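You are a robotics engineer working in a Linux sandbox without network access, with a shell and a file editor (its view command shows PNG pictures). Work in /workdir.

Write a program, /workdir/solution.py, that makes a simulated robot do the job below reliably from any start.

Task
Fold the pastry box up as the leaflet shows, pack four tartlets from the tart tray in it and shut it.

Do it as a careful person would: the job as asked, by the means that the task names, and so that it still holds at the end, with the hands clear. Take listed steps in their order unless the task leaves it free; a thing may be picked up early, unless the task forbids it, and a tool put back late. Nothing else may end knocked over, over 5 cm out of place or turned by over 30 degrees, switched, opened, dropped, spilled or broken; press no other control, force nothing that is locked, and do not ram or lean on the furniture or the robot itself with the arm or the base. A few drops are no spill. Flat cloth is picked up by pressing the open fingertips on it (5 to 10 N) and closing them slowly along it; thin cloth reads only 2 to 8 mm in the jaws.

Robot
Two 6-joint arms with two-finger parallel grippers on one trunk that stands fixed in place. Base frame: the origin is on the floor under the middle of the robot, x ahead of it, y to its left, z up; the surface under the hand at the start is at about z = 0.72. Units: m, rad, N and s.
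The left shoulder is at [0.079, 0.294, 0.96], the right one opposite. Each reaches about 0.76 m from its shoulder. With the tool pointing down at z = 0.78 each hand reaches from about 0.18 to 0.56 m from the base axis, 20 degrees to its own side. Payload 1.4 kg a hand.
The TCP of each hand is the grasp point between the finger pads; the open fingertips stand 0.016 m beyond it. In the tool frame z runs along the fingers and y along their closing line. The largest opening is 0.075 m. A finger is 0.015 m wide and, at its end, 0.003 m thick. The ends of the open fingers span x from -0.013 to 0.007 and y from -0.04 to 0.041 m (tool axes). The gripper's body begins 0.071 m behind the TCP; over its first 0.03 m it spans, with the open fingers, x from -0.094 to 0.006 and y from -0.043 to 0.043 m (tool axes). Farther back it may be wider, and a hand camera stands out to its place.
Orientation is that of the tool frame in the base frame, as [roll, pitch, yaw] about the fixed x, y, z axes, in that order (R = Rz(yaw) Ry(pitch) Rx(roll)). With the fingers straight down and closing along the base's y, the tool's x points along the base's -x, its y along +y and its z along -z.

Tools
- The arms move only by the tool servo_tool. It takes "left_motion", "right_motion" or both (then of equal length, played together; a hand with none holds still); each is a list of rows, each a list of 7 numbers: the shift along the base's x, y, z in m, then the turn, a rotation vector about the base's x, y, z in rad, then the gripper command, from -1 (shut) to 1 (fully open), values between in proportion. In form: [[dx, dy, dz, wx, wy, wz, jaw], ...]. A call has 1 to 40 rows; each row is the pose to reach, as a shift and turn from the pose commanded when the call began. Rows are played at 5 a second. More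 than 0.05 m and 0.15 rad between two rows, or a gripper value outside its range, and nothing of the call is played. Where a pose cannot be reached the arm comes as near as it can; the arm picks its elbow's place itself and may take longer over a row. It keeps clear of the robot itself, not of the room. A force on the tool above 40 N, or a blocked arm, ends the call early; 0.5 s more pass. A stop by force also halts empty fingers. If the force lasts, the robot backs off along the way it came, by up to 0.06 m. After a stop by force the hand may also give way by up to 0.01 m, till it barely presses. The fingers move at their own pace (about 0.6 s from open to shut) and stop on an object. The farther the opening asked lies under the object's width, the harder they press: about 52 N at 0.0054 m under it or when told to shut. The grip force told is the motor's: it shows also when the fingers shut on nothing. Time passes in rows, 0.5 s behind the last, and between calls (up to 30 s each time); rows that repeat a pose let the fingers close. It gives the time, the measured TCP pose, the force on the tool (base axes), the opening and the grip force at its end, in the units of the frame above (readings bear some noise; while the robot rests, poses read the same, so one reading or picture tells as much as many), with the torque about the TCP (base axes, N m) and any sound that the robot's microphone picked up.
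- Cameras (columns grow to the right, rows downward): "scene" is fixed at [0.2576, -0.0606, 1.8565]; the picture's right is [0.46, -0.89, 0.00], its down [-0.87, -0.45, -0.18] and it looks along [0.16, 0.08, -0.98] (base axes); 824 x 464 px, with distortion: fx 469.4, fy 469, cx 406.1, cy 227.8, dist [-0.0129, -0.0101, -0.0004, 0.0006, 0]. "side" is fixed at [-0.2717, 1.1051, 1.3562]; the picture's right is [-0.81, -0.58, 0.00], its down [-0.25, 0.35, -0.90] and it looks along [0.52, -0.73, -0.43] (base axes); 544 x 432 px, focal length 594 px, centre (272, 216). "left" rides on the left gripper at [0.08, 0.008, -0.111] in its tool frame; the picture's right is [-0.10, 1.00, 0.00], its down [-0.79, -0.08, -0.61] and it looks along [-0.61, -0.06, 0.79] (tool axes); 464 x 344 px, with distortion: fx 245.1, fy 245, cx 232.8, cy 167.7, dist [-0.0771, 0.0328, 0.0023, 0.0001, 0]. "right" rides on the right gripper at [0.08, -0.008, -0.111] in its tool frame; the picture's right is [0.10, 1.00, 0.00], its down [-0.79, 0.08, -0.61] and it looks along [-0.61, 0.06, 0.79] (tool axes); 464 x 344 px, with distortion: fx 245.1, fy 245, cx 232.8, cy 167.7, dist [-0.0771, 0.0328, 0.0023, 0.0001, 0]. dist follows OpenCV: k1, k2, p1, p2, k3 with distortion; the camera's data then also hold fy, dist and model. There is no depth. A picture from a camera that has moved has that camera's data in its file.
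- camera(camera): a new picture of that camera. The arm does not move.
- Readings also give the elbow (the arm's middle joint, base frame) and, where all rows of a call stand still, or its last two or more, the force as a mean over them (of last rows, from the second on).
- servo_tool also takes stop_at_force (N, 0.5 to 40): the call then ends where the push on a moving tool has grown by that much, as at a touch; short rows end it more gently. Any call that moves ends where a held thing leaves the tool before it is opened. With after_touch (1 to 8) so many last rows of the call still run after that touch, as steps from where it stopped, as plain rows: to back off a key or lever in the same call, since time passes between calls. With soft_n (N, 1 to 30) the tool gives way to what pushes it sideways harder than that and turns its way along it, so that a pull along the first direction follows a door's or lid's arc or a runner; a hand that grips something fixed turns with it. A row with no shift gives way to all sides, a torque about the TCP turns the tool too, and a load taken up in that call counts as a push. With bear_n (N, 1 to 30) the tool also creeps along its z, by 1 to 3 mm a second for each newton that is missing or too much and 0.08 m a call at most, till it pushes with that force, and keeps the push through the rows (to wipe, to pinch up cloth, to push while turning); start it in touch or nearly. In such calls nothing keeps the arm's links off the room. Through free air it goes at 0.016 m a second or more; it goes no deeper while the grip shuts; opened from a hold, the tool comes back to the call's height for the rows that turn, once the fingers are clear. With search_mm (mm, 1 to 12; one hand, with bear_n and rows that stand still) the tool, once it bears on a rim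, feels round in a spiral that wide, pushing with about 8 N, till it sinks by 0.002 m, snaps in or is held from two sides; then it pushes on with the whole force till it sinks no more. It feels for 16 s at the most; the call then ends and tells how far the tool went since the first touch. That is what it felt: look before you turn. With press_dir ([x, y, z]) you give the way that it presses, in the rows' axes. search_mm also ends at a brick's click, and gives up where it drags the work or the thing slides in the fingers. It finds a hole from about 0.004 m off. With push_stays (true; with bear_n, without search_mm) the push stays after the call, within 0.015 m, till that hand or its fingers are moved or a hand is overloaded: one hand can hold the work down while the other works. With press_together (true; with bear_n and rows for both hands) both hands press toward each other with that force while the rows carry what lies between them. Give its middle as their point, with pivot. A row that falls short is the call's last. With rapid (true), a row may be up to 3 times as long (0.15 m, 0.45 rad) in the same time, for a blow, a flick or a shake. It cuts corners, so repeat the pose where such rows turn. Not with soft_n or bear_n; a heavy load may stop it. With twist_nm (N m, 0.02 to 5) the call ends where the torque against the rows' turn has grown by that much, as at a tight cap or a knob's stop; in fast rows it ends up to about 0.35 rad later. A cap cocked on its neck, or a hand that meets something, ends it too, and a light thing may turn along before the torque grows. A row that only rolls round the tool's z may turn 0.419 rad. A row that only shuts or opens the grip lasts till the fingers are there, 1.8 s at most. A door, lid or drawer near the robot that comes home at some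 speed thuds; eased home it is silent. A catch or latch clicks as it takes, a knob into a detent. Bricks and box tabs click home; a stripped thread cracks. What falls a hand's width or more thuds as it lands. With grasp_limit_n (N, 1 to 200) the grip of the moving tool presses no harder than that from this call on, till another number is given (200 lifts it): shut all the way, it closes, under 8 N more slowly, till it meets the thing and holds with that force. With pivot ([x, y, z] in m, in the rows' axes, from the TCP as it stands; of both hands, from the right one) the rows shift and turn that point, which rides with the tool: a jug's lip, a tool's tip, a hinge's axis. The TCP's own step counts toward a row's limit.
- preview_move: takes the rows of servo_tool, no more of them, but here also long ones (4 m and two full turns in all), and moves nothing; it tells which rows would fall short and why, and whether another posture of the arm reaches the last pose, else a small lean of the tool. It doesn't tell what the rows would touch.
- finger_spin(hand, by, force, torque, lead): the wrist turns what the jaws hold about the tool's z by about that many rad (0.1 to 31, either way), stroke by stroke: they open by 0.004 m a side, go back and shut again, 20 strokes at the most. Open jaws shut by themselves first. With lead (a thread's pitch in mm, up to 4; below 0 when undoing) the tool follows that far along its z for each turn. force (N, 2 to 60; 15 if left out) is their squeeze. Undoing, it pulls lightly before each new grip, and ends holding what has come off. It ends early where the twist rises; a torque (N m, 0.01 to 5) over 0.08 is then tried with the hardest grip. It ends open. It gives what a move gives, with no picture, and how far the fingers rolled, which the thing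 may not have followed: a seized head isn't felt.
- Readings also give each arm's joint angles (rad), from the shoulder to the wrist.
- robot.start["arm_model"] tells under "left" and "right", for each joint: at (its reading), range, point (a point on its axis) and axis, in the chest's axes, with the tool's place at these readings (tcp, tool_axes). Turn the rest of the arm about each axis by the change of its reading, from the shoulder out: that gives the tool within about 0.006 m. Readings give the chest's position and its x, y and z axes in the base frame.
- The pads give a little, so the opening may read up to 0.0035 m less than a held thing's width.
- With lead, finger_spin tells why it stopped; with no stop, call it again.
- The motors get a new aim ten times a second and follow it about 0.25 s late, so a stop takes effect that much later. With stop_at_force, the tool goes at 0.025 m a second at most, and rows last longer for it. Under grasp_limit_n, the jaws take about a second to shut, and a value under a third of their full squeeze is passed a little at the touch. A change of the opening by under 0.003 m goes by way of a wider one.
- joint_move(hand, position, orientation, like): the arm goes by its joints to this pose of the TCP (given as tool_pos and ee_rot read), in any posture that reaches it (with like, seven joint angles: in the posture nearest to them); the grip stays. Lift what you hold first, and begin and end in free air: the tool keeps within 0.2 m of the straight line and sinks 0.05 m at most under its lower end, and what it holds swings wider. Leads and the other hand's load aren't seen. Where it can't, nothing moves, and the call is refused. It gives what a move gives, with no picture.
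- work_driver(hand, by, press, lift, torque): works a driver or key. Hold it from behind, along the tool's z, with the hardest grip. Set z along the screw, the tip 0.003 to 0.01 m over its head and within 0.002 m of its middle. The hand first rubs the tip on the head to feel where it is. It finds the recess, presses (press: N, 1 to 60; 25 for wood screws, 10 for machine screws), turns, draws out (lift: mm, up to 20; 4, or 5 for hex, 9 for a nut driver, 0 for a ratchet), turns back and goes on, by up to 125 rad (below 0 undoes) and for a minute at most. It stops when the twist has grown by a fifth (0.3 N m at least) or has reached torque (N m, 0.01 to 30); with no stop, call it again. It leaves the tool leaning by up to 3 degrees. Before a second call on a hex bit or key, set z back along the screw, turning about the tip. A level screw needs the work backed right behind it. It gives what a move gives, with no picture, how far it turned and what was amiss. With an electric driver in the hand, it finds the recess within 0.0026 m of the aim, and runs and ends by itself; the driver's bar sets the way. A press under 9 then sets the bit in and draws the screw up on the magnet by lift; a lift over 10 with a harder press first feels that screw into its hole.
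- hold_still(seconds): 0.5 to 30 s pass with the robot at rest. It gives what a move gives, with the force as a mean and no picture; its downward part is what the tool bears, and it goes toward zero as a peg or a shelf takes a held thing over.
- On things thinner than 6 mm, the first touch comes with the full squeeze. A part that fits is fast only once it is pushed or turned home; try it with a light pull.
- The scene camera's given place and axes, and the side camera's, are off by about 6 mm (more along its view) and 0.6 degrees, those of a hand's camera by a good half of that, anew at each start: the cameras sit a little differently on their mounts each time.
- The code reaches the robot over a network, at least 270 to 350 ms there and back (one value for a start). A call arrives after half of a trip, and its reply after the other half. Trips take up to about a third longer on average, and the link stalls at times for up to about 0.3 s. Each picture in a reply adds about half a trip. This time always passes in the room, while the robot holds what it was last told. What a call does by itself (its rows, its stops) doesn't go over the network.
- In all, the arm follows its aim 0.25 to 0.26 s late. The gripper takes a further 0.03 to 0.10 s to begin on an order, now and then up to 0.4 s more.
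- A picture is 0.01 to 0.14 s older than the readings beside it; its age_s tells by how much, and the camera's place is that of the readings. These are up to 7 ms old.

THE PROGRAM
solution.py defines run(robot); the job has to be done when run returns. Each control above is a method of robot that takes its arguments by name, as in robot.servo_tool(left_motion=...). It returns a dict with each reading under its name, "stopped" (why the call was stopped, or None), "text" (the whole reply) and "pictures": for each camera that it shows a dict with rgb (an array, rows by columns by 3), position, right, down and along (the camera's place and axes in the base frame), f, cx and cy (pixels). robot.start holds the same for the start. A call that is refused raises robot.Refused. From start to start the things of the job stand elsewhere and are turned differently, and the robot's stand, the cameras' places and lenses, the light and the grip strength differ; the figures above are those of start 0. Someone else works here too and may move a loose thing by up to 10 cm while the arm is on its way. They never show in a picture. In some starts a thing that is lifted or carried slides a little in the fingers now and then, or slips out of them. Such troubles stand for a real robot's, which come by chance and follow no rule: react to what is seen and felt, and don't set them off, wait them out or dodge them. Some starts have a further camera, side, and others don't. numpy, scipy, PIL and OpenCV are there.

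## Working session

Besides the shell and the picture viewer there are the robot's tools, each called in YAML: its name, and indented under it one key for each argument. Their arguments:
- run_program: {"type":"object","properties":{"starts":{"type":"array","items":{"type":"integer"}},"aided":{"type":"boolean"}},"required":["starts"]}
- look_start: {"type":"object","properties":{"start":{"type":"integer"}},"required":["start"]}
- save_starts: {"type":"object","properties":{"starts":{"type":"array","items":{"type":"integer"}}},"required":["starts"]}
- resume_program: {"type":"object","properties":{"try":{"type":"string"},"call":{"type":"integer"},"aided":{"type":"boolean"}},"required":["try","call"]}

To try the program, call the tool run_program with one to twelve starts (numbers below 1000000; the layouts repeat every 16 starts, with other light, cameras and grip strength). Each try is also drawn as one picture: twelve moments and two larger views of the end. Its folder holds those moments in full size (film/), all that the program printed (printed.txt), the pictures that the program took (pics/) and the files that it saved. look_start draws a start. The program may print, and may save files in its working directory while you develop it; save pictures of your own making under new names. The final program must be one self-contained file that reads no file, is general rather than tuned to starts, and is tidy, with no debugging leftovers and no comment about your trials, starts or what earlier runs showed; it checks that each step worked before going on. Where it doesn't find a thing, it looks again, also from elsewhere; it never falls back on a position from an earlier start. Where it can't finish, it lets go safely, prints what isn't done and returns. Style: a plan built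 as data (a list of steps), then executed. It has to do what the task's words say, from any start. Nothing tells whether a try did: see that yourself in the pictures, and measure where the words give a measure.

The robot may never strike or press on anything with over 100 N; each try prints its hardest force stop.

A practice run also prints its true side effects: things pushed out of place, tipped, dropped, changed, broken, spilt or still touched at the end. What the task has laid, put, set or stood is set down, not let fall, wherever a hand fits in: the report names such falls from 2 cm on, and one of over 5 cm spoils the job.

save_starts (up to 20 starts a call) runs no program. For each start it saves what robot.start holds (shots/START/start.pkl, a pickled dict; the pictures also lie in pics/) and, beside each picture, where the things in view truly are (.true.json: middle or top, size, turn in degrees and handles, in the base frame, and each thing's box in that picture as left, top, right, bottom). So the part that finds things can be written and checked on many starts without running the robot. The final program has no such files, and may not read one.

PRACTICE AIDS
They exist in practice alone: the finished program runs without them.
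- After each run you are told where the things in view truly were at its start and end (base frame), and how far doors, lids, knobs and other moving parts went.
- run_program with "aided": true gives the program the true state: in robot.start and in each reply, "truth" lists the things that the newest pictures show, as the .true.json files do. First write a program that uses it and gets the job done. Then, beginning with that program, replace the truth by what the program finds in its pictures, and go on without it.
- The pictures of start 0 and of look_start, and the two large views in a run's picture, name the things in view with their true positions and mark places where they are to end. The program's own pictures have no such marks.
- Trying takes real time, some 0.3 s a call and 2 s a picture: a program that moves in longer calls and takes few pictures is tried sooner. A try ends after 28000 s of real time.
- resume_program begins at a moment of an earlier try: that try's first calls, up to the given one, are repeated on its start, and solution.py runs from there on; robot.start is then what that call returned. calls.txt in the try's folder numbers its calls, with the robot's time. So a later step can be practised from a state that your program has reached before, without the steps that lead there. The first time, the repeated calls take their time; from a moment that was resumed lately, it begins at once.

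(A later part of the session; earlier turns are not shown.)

```bash
cd /workdir && sed -n 1,400p steps.py
```

```text
from core import *
from dev import dbg, aid, f0, keepview, true_tart, begin, finished  # DEV


# ------------------------------------------------------------------ the job

KEPT, KEPT_HELD = 0.5, 0.57  # the share of a bend that a crease keeps: at once, and after some seconds
PARKS = {"left": tool([250, 520, 940], 205), "right": tool([250, -520, 940], 155)}
PADS = np.array([-3.0, 0.0, 6.0])
SLOTS = np.array([(x, y) for x in (-33, 33) for y in (-29, 37)])
TRAY = np.array(symmetric([(160, -50), (160, 50)]), float)
LOOKOUTS = {"left": [(380, 200), (420, 0), (380, 400)], "right": [(370, -300), (560, -260), (560, -80), (370, -100)]}
TUCKING = [(20, 2, 42, 0, (2.5, 1)), (20, -6.5, 42, 0, (3.1, 1)), (16, 2, 17, 0, (4, 5)), (14, -4, 18, 6, (8, 0.5)),
           (5.5, -4, 18, 6, (8, 1)), (5.5, 6, 18, 6, (0, 0.5)), (4, 9, 3, 0, (0, 4)), (0, 12, -5, 0, (0, 5))]
LOCKED = {"RS": 88, "LS": 88, "RFE": 89, "LFE": 89, "FW": 89, "WT": 82, "IW": 97}
UNLOCKED = [dict(zip(("FW", "WT", "IW"), angles)) for angles in [(52, 58, 55), (55, 55, 20), (50, 25, 65), (20, 55, 10), (89, 70, 108)]]
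SHUT_FINGERS = np.r_[finger_points(1, 0), finger_points(-1, 0)]


def kept(peak):
    """The angle to which a crease springs back after it was held at a peak."""
    return 0.66 * max(0, peak - 17)


def other(hand):
    return HANDS[hand == "left"]


def as_leg(leg):
    return Leg(*leg) if isinstance(leg, tuple) else Leg(leg)


def grip(frames, panel, point, back, flip):
    """The tool pose that holds a panel with its fingertips at a point; back is the way from there to the wrist."""
    T = shift(*point, CARD / 2)
    T[:3, 1], T[:3, 2] = (0, 0, flip), (-cos(back), -sin(back), 0)
    T[:3, 0] = np.cross(T[:3, 1], T[:3, 2])
    return frames[NAMES.index(panel)] @ T @ shift(*-finger(0, 0))


def touch(frames, panel, pose, points, gap=0.0):
    """A tool pose, moved out till some of its points just touch a panel's outer face, and then by a gap."""
    k = NAMES.index(panel)
    out, up = -frames[k, :3, 2], -pose[:3, 2]
    out = unit(out - min(0, out @ up) * up)
    steps = np.arange(-15, 60, 0.5)
    local = apply(inverse(frames[k]), apply(pose, points) + steps[:, None, None] * out)
    within = ((beyond(OUTLINES[k], local) < 0) & (local[..., 2] > 0)).any(1)
    return shift(*(steps[within].max(initial=-15) + gap) * out) @ pose


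class Job(Cell):
    """The steps of the job."""

    holder = None  # the hand that holds the box down
    tray = None  # the tray's pose
    target = None  # the place where the box is meant to be
    outward = 0.0  # how much farther out the blank has to lie while it is flat, to stay on the bench
    relocated = False  # whether the box was searched for anew before this try
    packed = loose = ()  # the tartlets in the box, and where the others lie in the room

    def move(self, speed=150, **paths):
        """A stop makes both arms go slack, so a hand that holds the box down presses again after one."""
        done = super().move(speed, **paths)
        if not done and self.holder and self.holder not in paths:
            super().move(80, **{self.holder: [self.goal[self.holder]]})
        return done

    def frames(self, **angles):
        return panel_frames([angles.get(name, self.belief[name]) for name in CREASES])

    def holder_gap(self, hand, pose):
        """How far a hand at a pose in the room is from the other one, if that is holding the box."""
        if self.holder != other(hand):
            return np.inf
        return arm_gap(hull(hand, pose), hull(self.holder, self.belief.true(self.holder, self.reading(self.holder))))

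    def slack(self, hand, path, least=-np.inf):
        """The least margin along a path: to the ends of the arm's range, the trunk, the bench, the tray and the other hand."""
        margins = []
        for leg in map(as_leg, path):
            pose, aim = self.belief.box() @ leg.pose, self.command(hand, leg)
            balls = hull(hand, pose)[:-10]
            above = balls[:, 2] - TABLE - 6
            if self.tray is not None:
                above = np.minimum(above, np.maximum(above - 22, beyond(TRAY, apply(inverse(self.tray), balls))))
            margins += [margin(hand, self.belief.read(hand, pose)), margin(hand, aim), trunk_gap(hull(hand, aim)) / 2,
                        (above - RADII[:-10]).min() / 2, self.holder_gap(hand, pose) / 2 - 5]
            if min(margins) < least:
                break
        return min(margins)

    def choose(self, path, options, enough=6, gap=None, place=None):
        """The first option (a hand and more arguments of path) that is well in reach, else the best one.

        With a place, the path begins where the box is, and is run after the box was carried there.
        """
        most, best, now = -np.inf, None, self.belief
        then = copy.deepcopy(now)
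        if place is not None:
            then.expect("box", place, 1)
        for option in options:
            self.belief = then
            slack = self.slack(option[0], path(*option[1:]), most)
            if gap and slack > most:
                slack = min(slack, gap(*option) / 2)
            self.belief = now
            if place is not None and slack > most:
                slack = min(slack, self.slack(option[0], path(*option[1:])[:1]))
            if slack > most:
                most, best = slack, option
            if most >= enough:
                break
        print("choose", *(x if isinstance(x, str) else round(float(x)) for x in best), f"slack {most:.0f}")  # DEV
        if most < -15:
            raise Failed("the box is out of reach")
        return best

    def travel(self, hand, pose, jaw=None, over=80.0, alone=True):
        """Go to a pose through the air, by the joints, with the fingertips above a height on the way."""
        box, over = self.belief.box(), max(over, self.height() + 15)
        if alone and not self.holder:
            self.park(other(hand))

        def raised(T):
            return shift(z=max(0, over - apply(T, [finger(side, self.jaw[hand]) for side in (1, -1)])[:, 2].min())) @ T

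        def in_range(T):
            return np.clip(joints(hand, self.belief.read(hand, box @ T))[0], JOINT_LOW + [4, 4, 25, 4, 4, 4], JOINT_HIGH - 4)

        def posed(q):
            return inverse(box) @ self.belief.true(hand, links(hand, q)[-1])

        def clear(q):
            q = in_range(raised(posed(q)))
            for _ in range(20):
                if self.holder_gap(hand, box @ posed(q)) < 20:
                    q[0] += 2 if hand == "left" else -2
            return posed(q)
        for _ in range(3):
            q0, q1 = (in_range(raised(T)) for T in (self.pose(hand), pose))
            way = [clear(q0 + part * (q1 - q0)) for part in np.linspace(0, 1, 2 + int(abs(q1 - q0).max() / 20))]
            self.trim[hand] *= 0
            done = self.move(220, **{hand: [*way[:-1], (way[-1], jaw), pose]}, grasp_limit_n=200)
            if not done and np.linalg.norm((self.pose(hand) - pose)[:2, 3]) < 30:
                self.move(**{hand: [(pose, jaw), pose]})
            if np.linalg.norm(self.lag(hand)[:3]) < 20 and np.linalg.norm(self.lag(hand)[3:]) < 8:
                return
            dbg(self, f"short {f0(self.lag(hand))} q {f0(joints(hand, self.reading(hand))[0])} want {f0(q1)}", hand)  # DEV
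            self.aim[hand] = self.reading(hand)
        raise Failed(f"the {hand} hand did not get to its place")

    def park(self, hand):
        if np.linalg.norm((self.reading(hand) - PARKS[hand])[:3, 3]) > 35:
            self.travel(hand, self.in_box(PARKS[hand]), 75, alone=False)

    def in_box(self, pose):
        return inverse(self.belief.box()) @ pose

    def inspect(self, hand, *guesses):
        """Look at the box from where a hand is. Each guess gives angles that creases may now have, the likeliest first."""
        self.belief.loosen("box", [2, 2, 1] if self.holder else [10, 10, 3])
        view, before, fits = self.view(hand), self.belief["box"][:2], []
        aid(self, view, guesses)  # DEV
        for wide in (False, True):
            for k, guess in enumerate(guesses or [{}]):
                belief = copy.deepcopy(self.belief)
                for name, angle in guess.items():
                    belief.expect(name, angle, 15)
                fits.append((belief.see_box(view, wide) - 0.03 * (k > 0), belief))
            share, belief = max(fits, key=lambda fit: fit[0])
            if share > 0.7:
                break
        self.belief = belief if share >= 0.5 else fits[0][1]
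        share += self.mock  # DEV
        dbg(self, f"see {share:.2f}", view=view, names=guesses[0] if guesses else ())  # DEV
        doubtful = share < 0.5 or np.linalg.norm(self.belief["box"][:2] - before) > 45
        if not self.holder and (share < 0.25 or doubtful and not self.relocated):
            raise Failed("the box is not where it was")

    def locate(self):
        """Search for the box: with the scene camera, or else with a hand's camera from above the bench."""
        self.let_go()
        for hand in HANDS:
            self.park(hand)
        for camera, at in [("scene", None), *(("left", at) for at in LOOKOUTS["left"])]:
            if at:
                self.hover(camera, self.in_box(standing(*at, 0))[:2, 3], 200)
            view = self.view(camera)
            share, belief = self.belief.find_box(view)
            if self.mock: return  # DEV
            if share >= 0.5:
                self.belief = belief
                dbg(self, f"found {share:.2f} {camera} {f0(belief['box'])}", view=view)  # DEV
                return
            dbg(self, f"not found {share:.2f} {camera} {f0(belief['box'])}", view=view)  # DEV
        raise Failed("the box is not to be seen")

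    def find_things(self):
        """Find the blank, and the tray by the row of tartlets on it."""
        self.locate()
        self.outward = np.clip(self.belief["box"][0] - 385, 0, 30)
        self.count_tartlets()
        if not self.loose:
            raise Failed("no tartlet is to be seen")
        along = np.linalg.svd(self.loose - np.mean(self.loose, 0))[2][0]
        self.tray = standing(*np.mean(self.loose, 0), np.degrees(np.arctan2(along[1], along[0])))

    def calibrate(self, hand):
        """Look at the flat blank from several sides, to learn how an arm and its camera are off."""
        self.locate()
        side, before, mounted, shares = 1 if hand == "left" else -1, copy.deepcopy(self.belief), False, []
        for k, (offset, turned) in enumerate([((0, 0, 150), 0), ((0, 60, 100), -55), ((0, -40, 90), 50), ((-20, 40, 50), -10)]):
            at = self.belief.box()[:3, :3].T @ (np.array(offset) * [1, side, 1])

            def path(lean, nearer):
                bearing = self.bearing(hand, at)
                return [self.leaning(hand, at + nearer * np.array([cos(bearing), sin(bearing), 0]), bearing + side * turned, lean)]
            _, *how = self.choose(path, [(hand, lean, nearer) for nearer in (0, 40, -40, 80) for lean in (0, 10, 20, 30)])
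            self.travel(hand, path(*how)[0], 75, over=50)
            view = self.view(hand)
            mounted = mounted or self.belief.see_fingers(view, self.opening(hand))
            shares.append(self.belief.see_box(view, wide=k < 2))
            dbg(self, f"cal {shares[-1]:.2f} {mounted}", hand, view=view)  # DEV
        self.park(hand)
        share, after = before.find_box(self.view("scene"))
        dbg(self, f"after {share:.2f} {f0(after['box'] - before['box'])}")  # DEV
        if self.mock: return  # DEV
        if np.median(shares) < 0.6 or (share >= 0.7 and np.linalg.norm((after.box() - before.box())[:2, 3]) > 10):
            self.belief = before
            raise Failed("the blank did not lie still")

    def off_tray(self, place, room=8, way=(0, 1, 0)):
        """A place for the box, shifted one way till the box leaves some room to the tray."""
        place = np.array(place) + [self.outward * (self.belief["LS"] < 30), 0, 0]
        rim = on_panels(self.frames(), RIM_PANEL, RIM_POINT)
        for far in range(0, 120, 4):
            if beyond(TRAY, apply(inverse(self.tray) @ standing(*place + far * np.array(way)), rim)).min() > room:
                break
        return place + far * np.array(way)

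    def slide(self, place):
        """Drag the box to a place; it keeps its turn."""
        self.target = place
        for _ in range(5):
            if np.hypot(*(self.belief["box"] - place)[:2]) < 25:
                return
            self.drag(place)
        raise Failed("the box does not slide")

    def place_blank(self, place):
        """Slide the blank to a place; one whose lid points the wrong way needs more room."""
        yaw = self.belief["box"][2]
        self.slide(self.off_tray((place[0], place[1] + 60 * (cos(yaw) < 0), yaw)))

    def drag(self, place):
        """Slide the box toward a place with two fingertips pressed on its bottom."""
        def way():
            return self.in_box(standing(*place))[:3, 3]

        def path(hand, lean):
            start = self.leaning(hand, [0, 15, 2], 180 - self.belief["box"][2], lean)
            press, along = np.array([0, 0, -7]), way() / max(30, np.linalg.norm(way()))
            return [shift(z=12) @ start, start, (start, None, press)] + [
                (shift(*part * way()) @ start, None, press + 3 * along) for part in (0.1, 0.5, 1)]
        hand, *how = self.choose(path, [(hand, hand, lean) for hand in HANDS for lean in (0, 10, 20, 30)])
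        self.travel(hand, shift(z=50) @ path(*how)[0], 70)
        self.inspect(hand)
        self.move(60, **{hand: path(*how)})
        dbg(self, "dragged", hand)  # DEV
        moved = self.belief.box()[:2, :2] @ (self.pose(hand) - path(*how)[1])[:2, 3]
        self.move(100, **{hand: [self.pose(hand), shift(z=70) @ self.pose(hand)]})
        self.belief.expect("box", self.belief["box"] + [*0.9 * moved, 0], [15, 15, 8])
        self.inspect(hand)

    def carry(self, hand, place):
        """Take the box, which a hand is clamping, to a place on the table."""
        self.target = place
        self.belief.expect("box", place, [6, 6, 4])
        self.move(90, **{hand: [self.goal[hand]] * 2})

    def clearance(self, hand, pose, frames, names=NAMES):
        """How far the forearm and the hand's body are from the card."""
        box = self.belief.box()
        return (card_gap(box @ frames, hull(hand, box @ pose)[:-10], names) - RADII[:-10]).min()

    def bearing(self, hand, at):
        """The direction from a point of the box to a hand's shoulder."""
        way = apply(inverse(self.belief.box()), shoulder(hand))[:2] - np.array(at[:2])
        return np.degrees(np.arctan2(way[1], way[0]))

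    def leaning(self, hand, at, heading, lean, aside=0.0):
        """A tool pose whose top leans toward its own shoulder, or by an angle aside of it."""
        way = self.bearing(hand, at) + aside
        return shift(*at) @ turn(-lean * sin(way), lean * cos(way)) @ tool([0, 0, 0], heading)

    def hinge(self, name, along=0.0):
        """A frame under a crease, on its parent: x points out over the flat flap, and y along the crease."""
        parent, point, axis, _ = PANELS[name]
        at = np.array(point) + along * np.abs(axis)
        return self.frames()[NAMES.index(parent)] @ shift(*at) @ turn(z=np.degrees(np.arctan2(axis[0], -axis[1])))

    def hover(self, hand, at, height):
        """Bring a hand's camera over a point."""
        def path(lean):
            return [self.leaning(hand, [*at, height], self.bearing(hand, at), lean) @ shift(z=-max(0, lean - 20) * 3)]
        _, lean = self.choose(path, [(hand, lean) for lean in (0, 10, 20, 30, 40, -10, -20)],
                              gap=lambda _, lean: self.clearance(hand, path(lean)[0], self.frames()) - 10)
        self.travel(hand, path(lean)[0], 75, over=height - 30)

    def survey(self, hand, at, *guesses):
        """Look at the box from above a point of it."""
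        self.hover(hand, at, 85)
        self.inspect(hand, *guesses)

    def pinch_up(self, ear, speed=60, squeeze=16, top=48):
        """Raise a flat ear a little: one finger pins its crease, the other takes its end, and the hand rolls in."""
        length = np.ptp(np.array(PANELS[ear][3])[:, 1])

        def leg(x, z, lean, jaw, press, heading, pitch):
            inner = finger(-1 if heading == 90 else 1, jaw, -1.5)
            pose = shift(x, 0, z) @ turn(y=-lean) @ tool([0, 0, 0], heading, 0, pitch, inner)
            return Leg(self.hinge(ear, 104 * np.sign(PANELS[ear][3][0][0])) @ pose, jaw, (0, 0, -press), inner)
        hand, *how = self.choose(
            lambda *how: [leg(0, 55, -3, 62, 0, *how), leg(0, 0, -3, 62, 20, *how), leg(2, 0, 48, 44, 12, *how)],
            [(hand, heading, pitch) for pitch in (0, 10, -10, 20, -20) for hand in HANDS for heading in (90, 270)])
        jaw = length + 10
        self.travel(hand, leg(-2, 55, -3, jaw, 0, *how).pose, jaw, over=50)
        self.inspect(hand)
        self.move(**{hand: [leg(-2, 12, -3, jaw, 0, *how)]})
        self.settle(hand)
        self.move(45, **{hand: [leg(-2, 3, -3, jaw, 0, *how), leg(-2, -1, -3, jaw, 20, *how)]})
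        self.move(40, **{hand: [leg(0, -1, -3, length, 20, *how)._replace(jaw=0)] * 5}, grasp_limit_n=squeeze)
        dbg(self, "closed", hand)  # DEV
        self.move(speed, **{hand: [leg(-2, -1, lean, length, np.interp(lean, [25, 45], [20, 12]), *how)._replace(jaw=0) for lean in np.linspace(-3, top, 4)[1:]]})
        dbg(self, "rolled", hand)  # DEV
        self.move(200, **{hand: [leg(-3, 3, top, self.opening(hand) + 6, 0, *how), leg(-8, 8, top, 70, 0, *how)]}, grasp_limit_n=200)
        self.move(120, **{hand: [leg(-30, 35, 38, 75, 0, *how), leg(-30, 60, 0, 75, 0, *how)]})
        self.inspect(hand, {ear: 23}, {ear: 0})

    def by_ear(self, ear, angle, flip, skew, bent=58):
        """The tool pose that holds an ear, bent up, while its side stands at an angle."""
        s, e = np.sign(PANELS[ear][3][1])
        frames = self.frames(**{ear: bent, PANELS[ear][0]: angle})
        return grip(frames, ear, (s * 100, e * 106), e * (90 - s * skew), flip) @ shift(-3, 0, 4)

    def clamp_ear(self, hand, ear, pose):
        e = np.sign(PANELS[ear][1][1])
        self.travel(hand, shift(0, e * 26, 35) @ pose, 40, over=45)
        self.inspect(hand)
        self.settle(hand)
        self.move(60, **{hand: [shift(0, e * 27, -2) @ pose, (shift(0, e * 6, -3) @ pose, 14), (pose, 0), pose]})
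        dbg(self, "clamped", hand)  # DEV

    def release(self, hand):
        pose = self.goal[hand].pose
        self.move(100, **{hand: [(pose, 20), pose, pose @ shift(z=-45)]})

    def turn_round(self, ear, place):
        """Turn a blank that lies the wrong way round by about a quarter turn, its lid passing on the robot's side."""
        off = self.belief["box"][2] - place[2]

        def places(turned, aside):
            return np.linspace(self.belief["box"], (place[0] + 10, place[1] + aside, place[2] + off - np.clip(off, -turned, turned)), 5)

        def held(bent, *how):
            return self.by_ear(ear, self.belief[PANELS[ear][0]], *how, bent)

        def path(turned, aside, *how):
            near = held(np.clip(self.belief[ear] + 34, 58, 82), *how)
            return [shift(0, 26, 35) @ near, near, *(self.in_box(standing(*at)) @ held(82, *how) for at in places(turned, aside))]
        hand, turned, aside, *how = self.choose(path, [
            (hand, turned, aside, flip, skew) for turned in (100, 85, 65) for aside in (0, -40) for skew in (0, 15, -15)
            for hand in HANDS for flip in (1, -1)])
        self.clamp_ear(hand, ear, path(turned, aside, *how)[1])
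        if self.holds(hand):
            self.move(60, **{hand: [held(82, *how)]})
            for at in places(turned, aside)[1:]:
                self.carry(hand, at)
            dbg(self, "carried", hand)  # DEV
        self.release(hand)
        self.survey(hand, (0, 0), {ear: 40})

    def lever_up(self, side, ear, place, then):
        """Hold a side by its half-raised ear, take the blank to a place, and turn the side up against the table."""
        s, e = np.sign(PANELS[ear][3][1])

        def stroke(start, sweep, *how):
            return [self.by_ear(ear, angle, *how) for angle in np.linspace(start, start + sweep, 6)]

        def options(start, hands, flips):
            return [(hand, start, sweep, flip, start + skew) for sweep in (74, 66, 58, 50, 42, 34) if start + sweep < 108
                    for skew in (15, 5, 25, 10, 20, 0, -10, -20) for hand in hands for flip in flips]
        hand, angle, sweep, flip, skew = self.choose(stroke, options(self.belief[side], HANDS, (1, -1)), 2, place=place)
        self.clamp_ear(hand, ear, self.by_ear(ear, angle, flip, skew))
        if self.holds(hand):
            self.carry(hand, place)
        for strokes in range(1, 5):
            if not self.holds(hand):
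                break
```

```bash
cd /workdir && sed -n 400,780p steps.py
```

```text
                break
            self.move(90, **{hand: stroke(angle, sweep, flip, skew)[1:]})
            self.wait(2)
            dbg(self, "turned", hand)  # DEV
            angle = 0.53 * (angle + sweep)
            back = self.by_ear(ear, angle, flip, skew)
            self.move(100, **{hand: [back]})
            if angle > 46 or strokes == 4:
                if self.holds(hand):
                    self.carry(hand, then)
                break
            _, _, sweep, _, skew = self.choose(stroke, options(angle, [hand], [flip]), 2)
            again = self.by_ear(ear, angle, flip, skew)
            self.move(100, **{hand: [(back, 9), back, again, again, (again, 0), again]})
            dbg(self, "again", hand)  # DEV
        self.release(hand)
        self.survey(hand, (s * 70, e * 50), {side: angle, ear: 30})

    def raise_side(self, side, ear, place, then):
        place, then = self.off_tray(place), self.off_tray(then)
        for _ in range(6):
            if self.belief[ear] < 17:
                self.pinch_up(ear)
            elif abs(self.belief["box"][2] - place[2]) > 50:
                self.turn_round(ear, place)
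            elif self.belief[side] < 40:
                self.lever_up(side, ear, place, then)

    def holds(self, hand):
        """Whether a hand that was told to shut has card between its fingers."""
        return self.opening(hand) > 0.8

    def check_hold(self, hand):
        """Back out if the card is not between the fingers."""
        if not self.holds(hand):
            pose, self.holder = self.pose(hand), None if self.holder == hand else self.holder
            self.move(80, **{hand: [pose @ shift(z=-50)]})
            raise Failed("the card is not in the fingers")

    def bend(self, name, peaks, firsts, depth, seconds, place=None):
        """Clamp a raised flap at some depth from its crease, turn it to a peak and hold it there to take a set."""
        _, point, axis, _ = PANELS[name]
        place = place and self.off_tray(place)
        out, start = np.degrees(np.arctan2(axis[0], -axis[1])), self.belief[name]

        def held(angle, flip, pitch, along):
            at = point + depth * np.array([cos(out), sin(out)]) + along * np.array(axis)
            return grip(self.frames(**{name: angle}), name, at, out + pitch, flip) @ shift(-2)

        def path(peak, first, *how):
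            near = held(first, *how)
            wide = near @ shift(y=-how[0] * 18 * sin(first - start))
            return [(wide @ shift(z=-45), 46), (wide, 46), (near, 0), near] + [
                held(angle, *how) for angle in np.linspace(first, peak, 5)[1:]]
        hand, peak, *how = self.choose(path, [
            (hand, peak, max(start, first), flip, pitch, along) for peak in peaks for first in firsts
            for pitch in (0, 15, -15, 30, -30, 45, -45) for along in (0, -40, 40) for hand in HANDS for flip in (1, -1)], 2)
        self.travel(hand, path(peak, *how)[0][0], 46, over=50)
        self.inspect(hand)
        legs = path(peak, *how)
        self.move(60, **{hand: legs[:4]})
        dbg(self, "clamped", hand)  # DEV
        self.check_hold(hand)
        self.move(80, **{hand: legs[4:]})
        self.wait(seconds)
        dbg(self, "turned", hand)  # DEV
        self.check_hold(hand)
        rest = held(kept(peak), *how[1:])
        self.move(100, **{hand: [held((peak + kept(peak)) / 2, *how[1:]), rest]})
        if place is not None:
            self.carry(hand, place)
        self.move(100, **{hand: [(rest, 30), rest, rest @ shift(z=-70 + depth)]})
        for ear in (ear for ear in CREASES if PANELS[ear][0] == name):
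            self.belief.expect(ear, 0, 6)
        self.inspect(hand, {name: kept(peak)})

    def hold(self, hand, at, force=14):
        """Pin the bottom of the box with shut fingers."""
        if self.holder == hand:
            return
        self.let_go()

        def path(heading, lean, aside):
            pose = self.leaning(hand, [*at, CARD][:3], heading, lean, aside)
            return [Leg(shift(z=60) @ pose, 0), shift(z=3) @ pose, Leg(pose, 0, (0, 0, -force))]
        own = (90 if hand == "left" else 270) - self.belief["box"][2]
        aside = (own - self.bearing(hand, at) + 180) % 360 - 180
        _, *how = self.choose(path, [(hand, own + (90 if hand == "left" else -90), lean, part * aside)
                                     for lean in (30, 38, 45) for part in (1, 0.5, 0)])
        self.travel(hand, path(*how)[0].pose, 0)
        self.inspect(hand)
        self.move(80, **{hand: path(*how)[1:]})
        self.holder = hand
        dbg(self, "pinned", hand)  # DEV

    def hold_front(self, place, hand="right"):
        """Clamp the locked front wall, take the box to a place, and hold it down there."""
        def path(x, pitch, flip):
            pose = shift(y=3.5) @ grip(self.frames(), "FW", (x, -110), pitch - 90, flip) @ shift(-2)
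            return [(shift(z=55) @ pose, 30), (pose, 30), (pose, 0), pose, Leg(about(pose[:3, 3], x=-3) @ pose, 0, (0, 0, -6))]
        if self.holder == hand:
            pressing = self.goal[hand]
            if np.allclose(place, self.target, atol=5):
                return
        else:
            self.let_go()
            _, *how = self.choose(path, [(hand, x, pitch, flip) for pitch in (0, -15, -30) for x in (0, -25) for flip in (1, -1)],
                                  place=place)
            self.travel(hand, *path(*how)[0], over=70)
            self.inspect(hand)
            self.settle(hand)
            *legs, pressing = path(*how)
            self.move(60, **{hand: legs[1:]}, grasp_limit_n=25)
            dbg(self, "clamped", hand)  # DEV
            self.check_hold(hand)
            self.move(60, **{hand: [pressing]})
            self.holder = hand
        self.park(other(hand))
        self.move(60, **{hand: [pressing.pose]})
        self.carry(hand, place)
        self.settle(hand)
        self.move(60, **{hand: [pressing]})
        dbg(self, "holding", hand)  # DEV
        self.check_hold(hand)

    def let_go(self):
        """The hand that holds the box down, if there is one, lets go of it."""
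        hand, self.holder = self.holder, None
        if hand:
            pose, jaw = self.goal[hand].pose, max(self.jaw[hand], 40 * self.holds(hand))
            self.move(80, **{hand: [pose, (pose, jaw), pose, shift(z=70) @ pose]})

    def sweep(self, hand, name, place, options, peak, force, seconds, gap):
        """Push a flap round its crease with a finger, and hold it there so that it takes a set.

        place(angle, gap, *option) is the leg that brings the finger to the flap, or near it, at that angle.
        """
        def path(*how):
            def pressing(angle):
                push = force * max(angle - start + 20, KEPT * angle) / 70
                return place(angle, 0, *how)._replace(push=push * self.frames(**{name: angle})[NAMES.index(name)][:3, 2])

            def above(leg):
                return leg._replace(pose=shift(z=55 - apply(leg.pose, leg.point)[2]) @ leg.pose)
            start = self.belief[name]
            first, last = place(start, 11, *how), place(KEPT_HELD * peak, 10, *how)
            back = [place(angle, 0, *how) for angle in np.linspace(peak, KEPT_HELD * peak, 4)[1:]]
            return [above(first), first, *map(pressing, np.linspace(start, peak, 2 + int((peak - start) / 15)))], [
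                *back, last, above(last)]
        _, *how = self.choose(lambda *how: path(*how)[0], [(hand, *option) for option in options], 5, lambda _, *how: gap(path(*how)[0]))
        self.travel(hand, *path(*how)[0][0][:2], over=55)
        self.inspect(hand)
        there, back = path(*how)
        self.move(90, **{hand: there[:2]})
        self.move(50, **{hand: there[2:]})
        dbg(self, "swept", hand)  # DEV
        self.settle(hand, within=2)
        self.wait(seconds)
        dbg(self, "held", hand)  # DEV
        self.move(120, **{hand: back})
        self.inspect(hand, {name: KEPT_HELD * peak}, {name: self.belief[name]})

    def fold_ear(self, hand, ear, goal):
        s, e = np.sign(PANELS[ear][3][1])

        def place(angle, gap, heading, lean):
            frames = self.frames(**{ear: angle})
            at = apply(frames[NAMES.index(ear)], (s * 98, e * 117, 0))
            return Leg(touch(frames, ear, self.leaning(hand, [*at[:2], 16], heading + s * e * (angle - 70) / 2, lean), SHUT_FINGERS, gap), 0)

        def gap(legs):
            return min(card_gap(self.frames(), apply(leg.pose, SHUT_FINGERS), [PANELS[ear][0]]).min() for leg in legs[2:]) - 6
        toward = np.degrees(np.arctan2(-e * cos(70), s * sin(70)))
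        options = [(toward + turned, lean) for lean in (0, 10, 20, 30) for turned in (0, 25, -25, 50, -50, 75, -75, 100, -100)]
        self.hold(other(hand), (0, -45 if e > 0 else 40))
        self.sweep(hand, ear, place, options, goal / KEPT_HELD, 1.3, 4, gap)

    def tip_over(self, wall, place):
        """Clamp a side and tip the box over the crease of its front or back wall, so that the table bends the wall."""
        self.let_go()
        e, place = np.sign(PANELS[wall][1][1]), self.off_tray(place)

        def tipped(angle):
            return about((0, e * 86.5, CARD / 2), x=-e * angle)

        def path(peak, side, flip, pitch, y):
            s = np.sign(PANELS[side][1][0])
            near = grip(self.frames(), side, (s * 93, y), 90 - s * (90 + pitch), flip) @ shift(-2)
            crease = apply(inverse(near), (s * 60, e * 86.5, 0))
            return [(shift(z=45) @ near, 30), (near, 30), (near, 0), near] + [
                Leg(shift(y=-e * min(angle, 32) / 4) @ tipped(angle) @ near, 0, (0, 0, -4), crease) for angle in np.linspace(0, peak, 6)]

        def gap(hand, peak, *how):
            return min(self.clearance(hand, leg.pose, tipped(angle) @ self.frames(**{wall: angle}))
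                       for leg, angle in zip(path(peak, *how)[5:], np.linspace(0, peak, 6)[1:]))
        hand, *how = self.choose(path, [(hand, peak, side, flip, -e * pitch, -e * y) for peak in (80, 72, 64, 56) for y in (0, 50)
                                        for pitch in (30, 15, 0) for side in ("LS", "RS") for hand in HANDS for flip in (1, -1)], 2, gap, place)
        self.travel(hand, path(*how)[0][0], 30, over=50)
        self.inspect(hand)
        legs = path(*how)
        self.move(60, **{hand: legs[:4]})
        dbg(self, "clamped", hand)  # DEV
        self.check_hold(hand)
        self.carry(hand, place)
        self.check_hold(hand)
        self.move(80, **{hand: legs[4:]})
        self.wait(5)
        dbg(self, "tipped", hand)  # DEV
        self.check_hold(hand)
        self.move(80, **{hand: legs[:2:-1]})
        dbg(self, "back", hand)  # DEV
        self.move(100, **{hand: [legs[1], legs[1], legs[0]]})
        self.inspect(hand, {wall: 29}, {wall: 0, "WT" if wall == "FW" else "LID": 20})

    def curl_front(self, place):
        """Clamp the inner wall and the wall top together, and bend them up from the front wall, which bears on the table."""
        self.let_go()
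        shy = 2.5

        def at(x, pitch):
            return x, PANELS["WT"][1][1] - shy - 3 * abs(sin(pitch))

        def held(angle, wall, x, pitch, flip):
            return grip(self.frames(FW=wall, WT=angle - wall - 2, IW=2), "IW", at(x, pitch), pitch - 90, flip) @ shift(-2)

        def turning(peak, ahead):
            wall = self.belief["FW"]
            first = wall + self.belief["WT"] + ahead
            return [(angle, np.interp(angle, [wall + 15, max(75, first + 30)], [wall, 0])) for angle in np.linspace(first, peak, 7)]

        def path(peak, ahead, *how):
            near = held(*turning(peak, ahead)[0], *how)
            flap = grip(self.frames(), "IW", at(*how[:2]), -90, 1)
            wide = shift(*apply(flap, finger(0, 0)) - apply(near, finger(0, 0))) @ near
            return [(wide @ shift(z=-60), 30), (wide, 30), (wide, 0), near] + [
                Leg(held(angle, wall, *how), 0, (0, 0, -np.interp(angle, [45, 90], [0, 7]))) for angle, wall in turning(peak, ahead)[1:]]

        def gap(hand, peak, ahead, *how):
            pose, walls = held(peak, 0, *how), ["RS", "LS", "RFE", "LFE"]
            return min(card_gap(self.frames(), apply(pose, SHUT_FINGERS), walls).min(), self.clearance(hand, pose, self.frames(), walls))
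        hand, peak, ahead, *how = self.choose(path, [
            (hand, peak, ahead, x, pitch, flip) for peak in (125, 118, 110) for ahead in (0, 10, 20)
            for pitch, x in ((0, -10), (0, 10), (-15, 0), (15, 0), (-30, 12), (30, -12), (-40, 20), (40, -20))
            for hand in HANDS for flip in (1, -1)], 2, gap)
        self.travel(hand, path(peak, ahead, *how)[0][0], 30, over=70)
        for _ in range(3):
            self.inspect(hand)
            legs = path(peak, ahead, *how)
            self.move(60, **{hand: legs[:2]})
            self.settle(hand, within=0.8)
            dbg(self, "around", hand)  # DEV
            self.move(60, **{hand: legs[2:4]})
            dbg(self, "clamped", hand)  # DEV
            self.check_hold(hand)
            self.move(80, **{hand: legs[4:7]})
            dbg(self, "half", hand)  # DEV
            if apply(self.pose(hand), finger(0, 0))[2] < 22:
                break
            if self.mock: break  # DEV
            self.move(80, **{hand: [*legs[5:2:-1], legs[1], legs[1], legs[0]]})
            self.belief.loosen("FW", 8)
            shy += 2.5
        else:
            raise Failed("the wall top does not bend")
        self.move(80, **{hand: legs[7:]})
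        dbg(self, "turned", hand)  # DEV
        self.wait(6)
        dbg(self, "held", hand)  # DEV
        self.check_hold(hand)
        rest = held(kept(peak) + 25, 25, *how)
        self.move(80, **{hand: [held(peak - 15, 5, *how), rest]})
        dbg(self, "back", hand)  # DEV
        curled = {"FW": 18, "WT": kept(peak) - 6, "IW": 5}
        for name, angle in curled.items():
            self.belief.expect(name, angle, 10)
        place = self.off_tray(place)
        if np.hypot(*(self.belief["box"] - place)[:2]) > 20:
            self.carry(hand, place)
        self.move(100, **{hand: [(rest, 24), rest, rest @ shift(z=-60)]})
        self.inspect(hand, curled)

    def roll_front(self, place):
        if self.relocated and not self.clicks:
            self.survey("right", (0, -90), *UNLOCKED)
        if not self.clicks:
            if self.belief["WT"] < 45 and self.angle("FW+WT+IW") < 100:
                self.curl_front(place)
            self.hold("left", (0, 35), 26)
            self.lock_front("right")
        if not self.clicks:
            raise Failed("the tabs did not click")
        for name, angle in LOCKED.items():
            self.belief.expect(name, angle, 1.5)

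    def lock_front(self, hand):
        """Raise the front wall with one finger, tip its curled end over the ears with the other, and squeeze it home."""
        def leg(y, z, lean, jaw, push, heading, pitch):
            tip = finger(-1 if heading == 180 else 1, jaw, -1.5)
            return Leg(shift(0, y, z) @ turn(x=lean) @ tool([0, 0, 0], heading, 0, pitch, tip), jaw, (0, *push), tip)

        def behind(angle):
            wall = self.frames(FW=angle)[NAMES.index("FW")]
            at = apply(wall, (0, -124.5, 0)) + (0, 5.4, -5.9) if angle < 48 else apply(wall, (0, -116.5, 0))
            return at[1], max(4, at[2])

        def paths(*how):
            start = self.belief["FW"]
            y, z = behind(start)
            rising = [(*behind(a), 42, 62, (a - start) / 22 * np.array([sin(a), cos(a)])) for a in np.linspace(start, 84, 8)]
            return [[leg(*row, *how) for row in rows] for rows in [
                [(y - 62, z + 60, 42, 62, (0, 0))], [(y - 9, z, 42, 62, (0, 0))], rising[:4], rising[4:],
                [(-91, 31, 56, 62, (3, 0)), (-91, 31, 56, 46, (3, 0)), (-91, 31, 40, 42, (1, -3))], [(-91, 31, 22, 38, (-1.5, -6))],
                [(-91, 30, 5, 36, (-2, -7))]]]

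        def height():
            return apply(self.pose(hand), step.point)[2]
        _, *how = self.choose(lambda *how: sum(paths(*how), []), [
            (hand, heading, pitch) for pitch in (0, 10, -10, 20, -20, 30, -30) for heading in (180, 0)], 4)
        self.travel(hand, paths(*how)[0][0].pose, 62, over=75)
        self.inspect(hand)
        self.clicks += self.mock  # DEV
        for k, (*legs, step) in enumerate(paths(*how)[1:]):
            self.move(50, **{hand: [*legs, step]})
            if k == 2:
                self.wait(8)
            if k < 4 or height() > 27:
                self.settle(hand, within=2, limit=20 if k < 4 else 8)
            dbg(self, f"aim {f0(apply(step.pose, step.point)[1:])} has {f0(apply(self.pose(hand), step.point))}", hand)  # DEV
        for press in (7, 9, 11, 13, 16, 19, 22):
            low = height() < 25
            self.trim[hand] *= not low
            step = leg(-90, 12, 0, 29, (0, -3), *how) if low else leg(-90, 26, 0, 34, (-1 - press / 8, -press), *how)
            self.move(50, **{hand: [step, step]})
            dbg(self, f"press {press} has {f0(apply(self.pose(hand), step.point))}", hand)  # DEV
            if height() < 14:
                self.squeeze_home(hand, lambda z, push: leg(-88.5, z, 0, 10, push, *how))
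                break
        self.move(80, **{hand: [leg(-94, 20, 0, 45, (0, 0), *how), leg(-100, 80, 0, 45, (0, 0), *how)]})
        self.inspect(hand, *[LOCKED] if self.clicks else UNLOCKED)

    def squeeze_home(self, hand, leg):
        """Squeeze the doubled wall, and slide down it with eased fingers, till its tabs click into the bottom."""
        self.trim[hand] *= 0
        for _ in range(8):
            self.move(40, **{hand: [leg(12, (0, 0))._replace(jaw=0)] * 5})
            dbg(self, "squeezed", hand)  # DEV
            if not self.clicks:
                self.move(40, **{hand: [leg(12, (0, 0))._replace(jaw=10.5)] * 3 + [leg(5, (-1, -2))._replace(jaw=10.5)] * 8})
                dbg(self, "eased", hand)  # DEV
            if not self.clicks:
                self.move(40, **{hand: [leg(5, (-1, -2))._replace(jaw=14)] * 12})
                dbg(self, "opened", hand)  # DEV
            if self.clicks:
                break

    def turn_flap(self, name, panel, grips, peaks, aheads=(0,), lifts=((0, 0),), hand="left"):
        """Clamp a panel that stands free, and turn it round a crease to a peak; the lid is lifted or lowered to suit."""
        def shape(angle, lift):
            return self.frames(**{"BW": self.belief["BW"] + lift, name: angle})

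        def held(angle, lift, x, y, back, flip):
            return grip(shape(angle, lift), panel, (x, y), back, flip) @ shift(-2)

        def path(peak, ahead, first, last, *how):
            start = self.belief[name]
            near = held(start + ahead, first, *how)
            wide = shift(*apply(held(start, 0, *how), finger(0, 0)) - apply(near, finger(0, 0))) @ near
            return [(wide @ shift(z=-45), 36), (wide, 36), (wide, 0), wide, near] + [
                held(*turned, *how) for turned in np.linspace((start + ahead, first), (peak, last), 7)[1:]]

        def gap(_, peak, ahead, first, last, *how):
            return 9 if card_gap(shape(peak, last), apply(held(peak, last, *how), SHUT_FINGERS), ["LID"]).min() > -1 else -9
        _, peak, ahead, first, last, *how = self.choose(path, [
            (hand, peak, ahead, *lift, *how) for peak in peaks for ahead in aheads for lift in lifts for how in grips], 3, gap)
        outside = path(peak, ahead, first, last, *how)[0][0]
        self.travel(hand, outside, 36)
        self.inspect(hand)
        legs = path(peak, ahead, first, last, *how)
        self.move(60, **{hand: legs[:2]})
        self.settle(hand)
        self.move(60, **{hand: [legs[2]] * 2 + legs[3:4]})
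```

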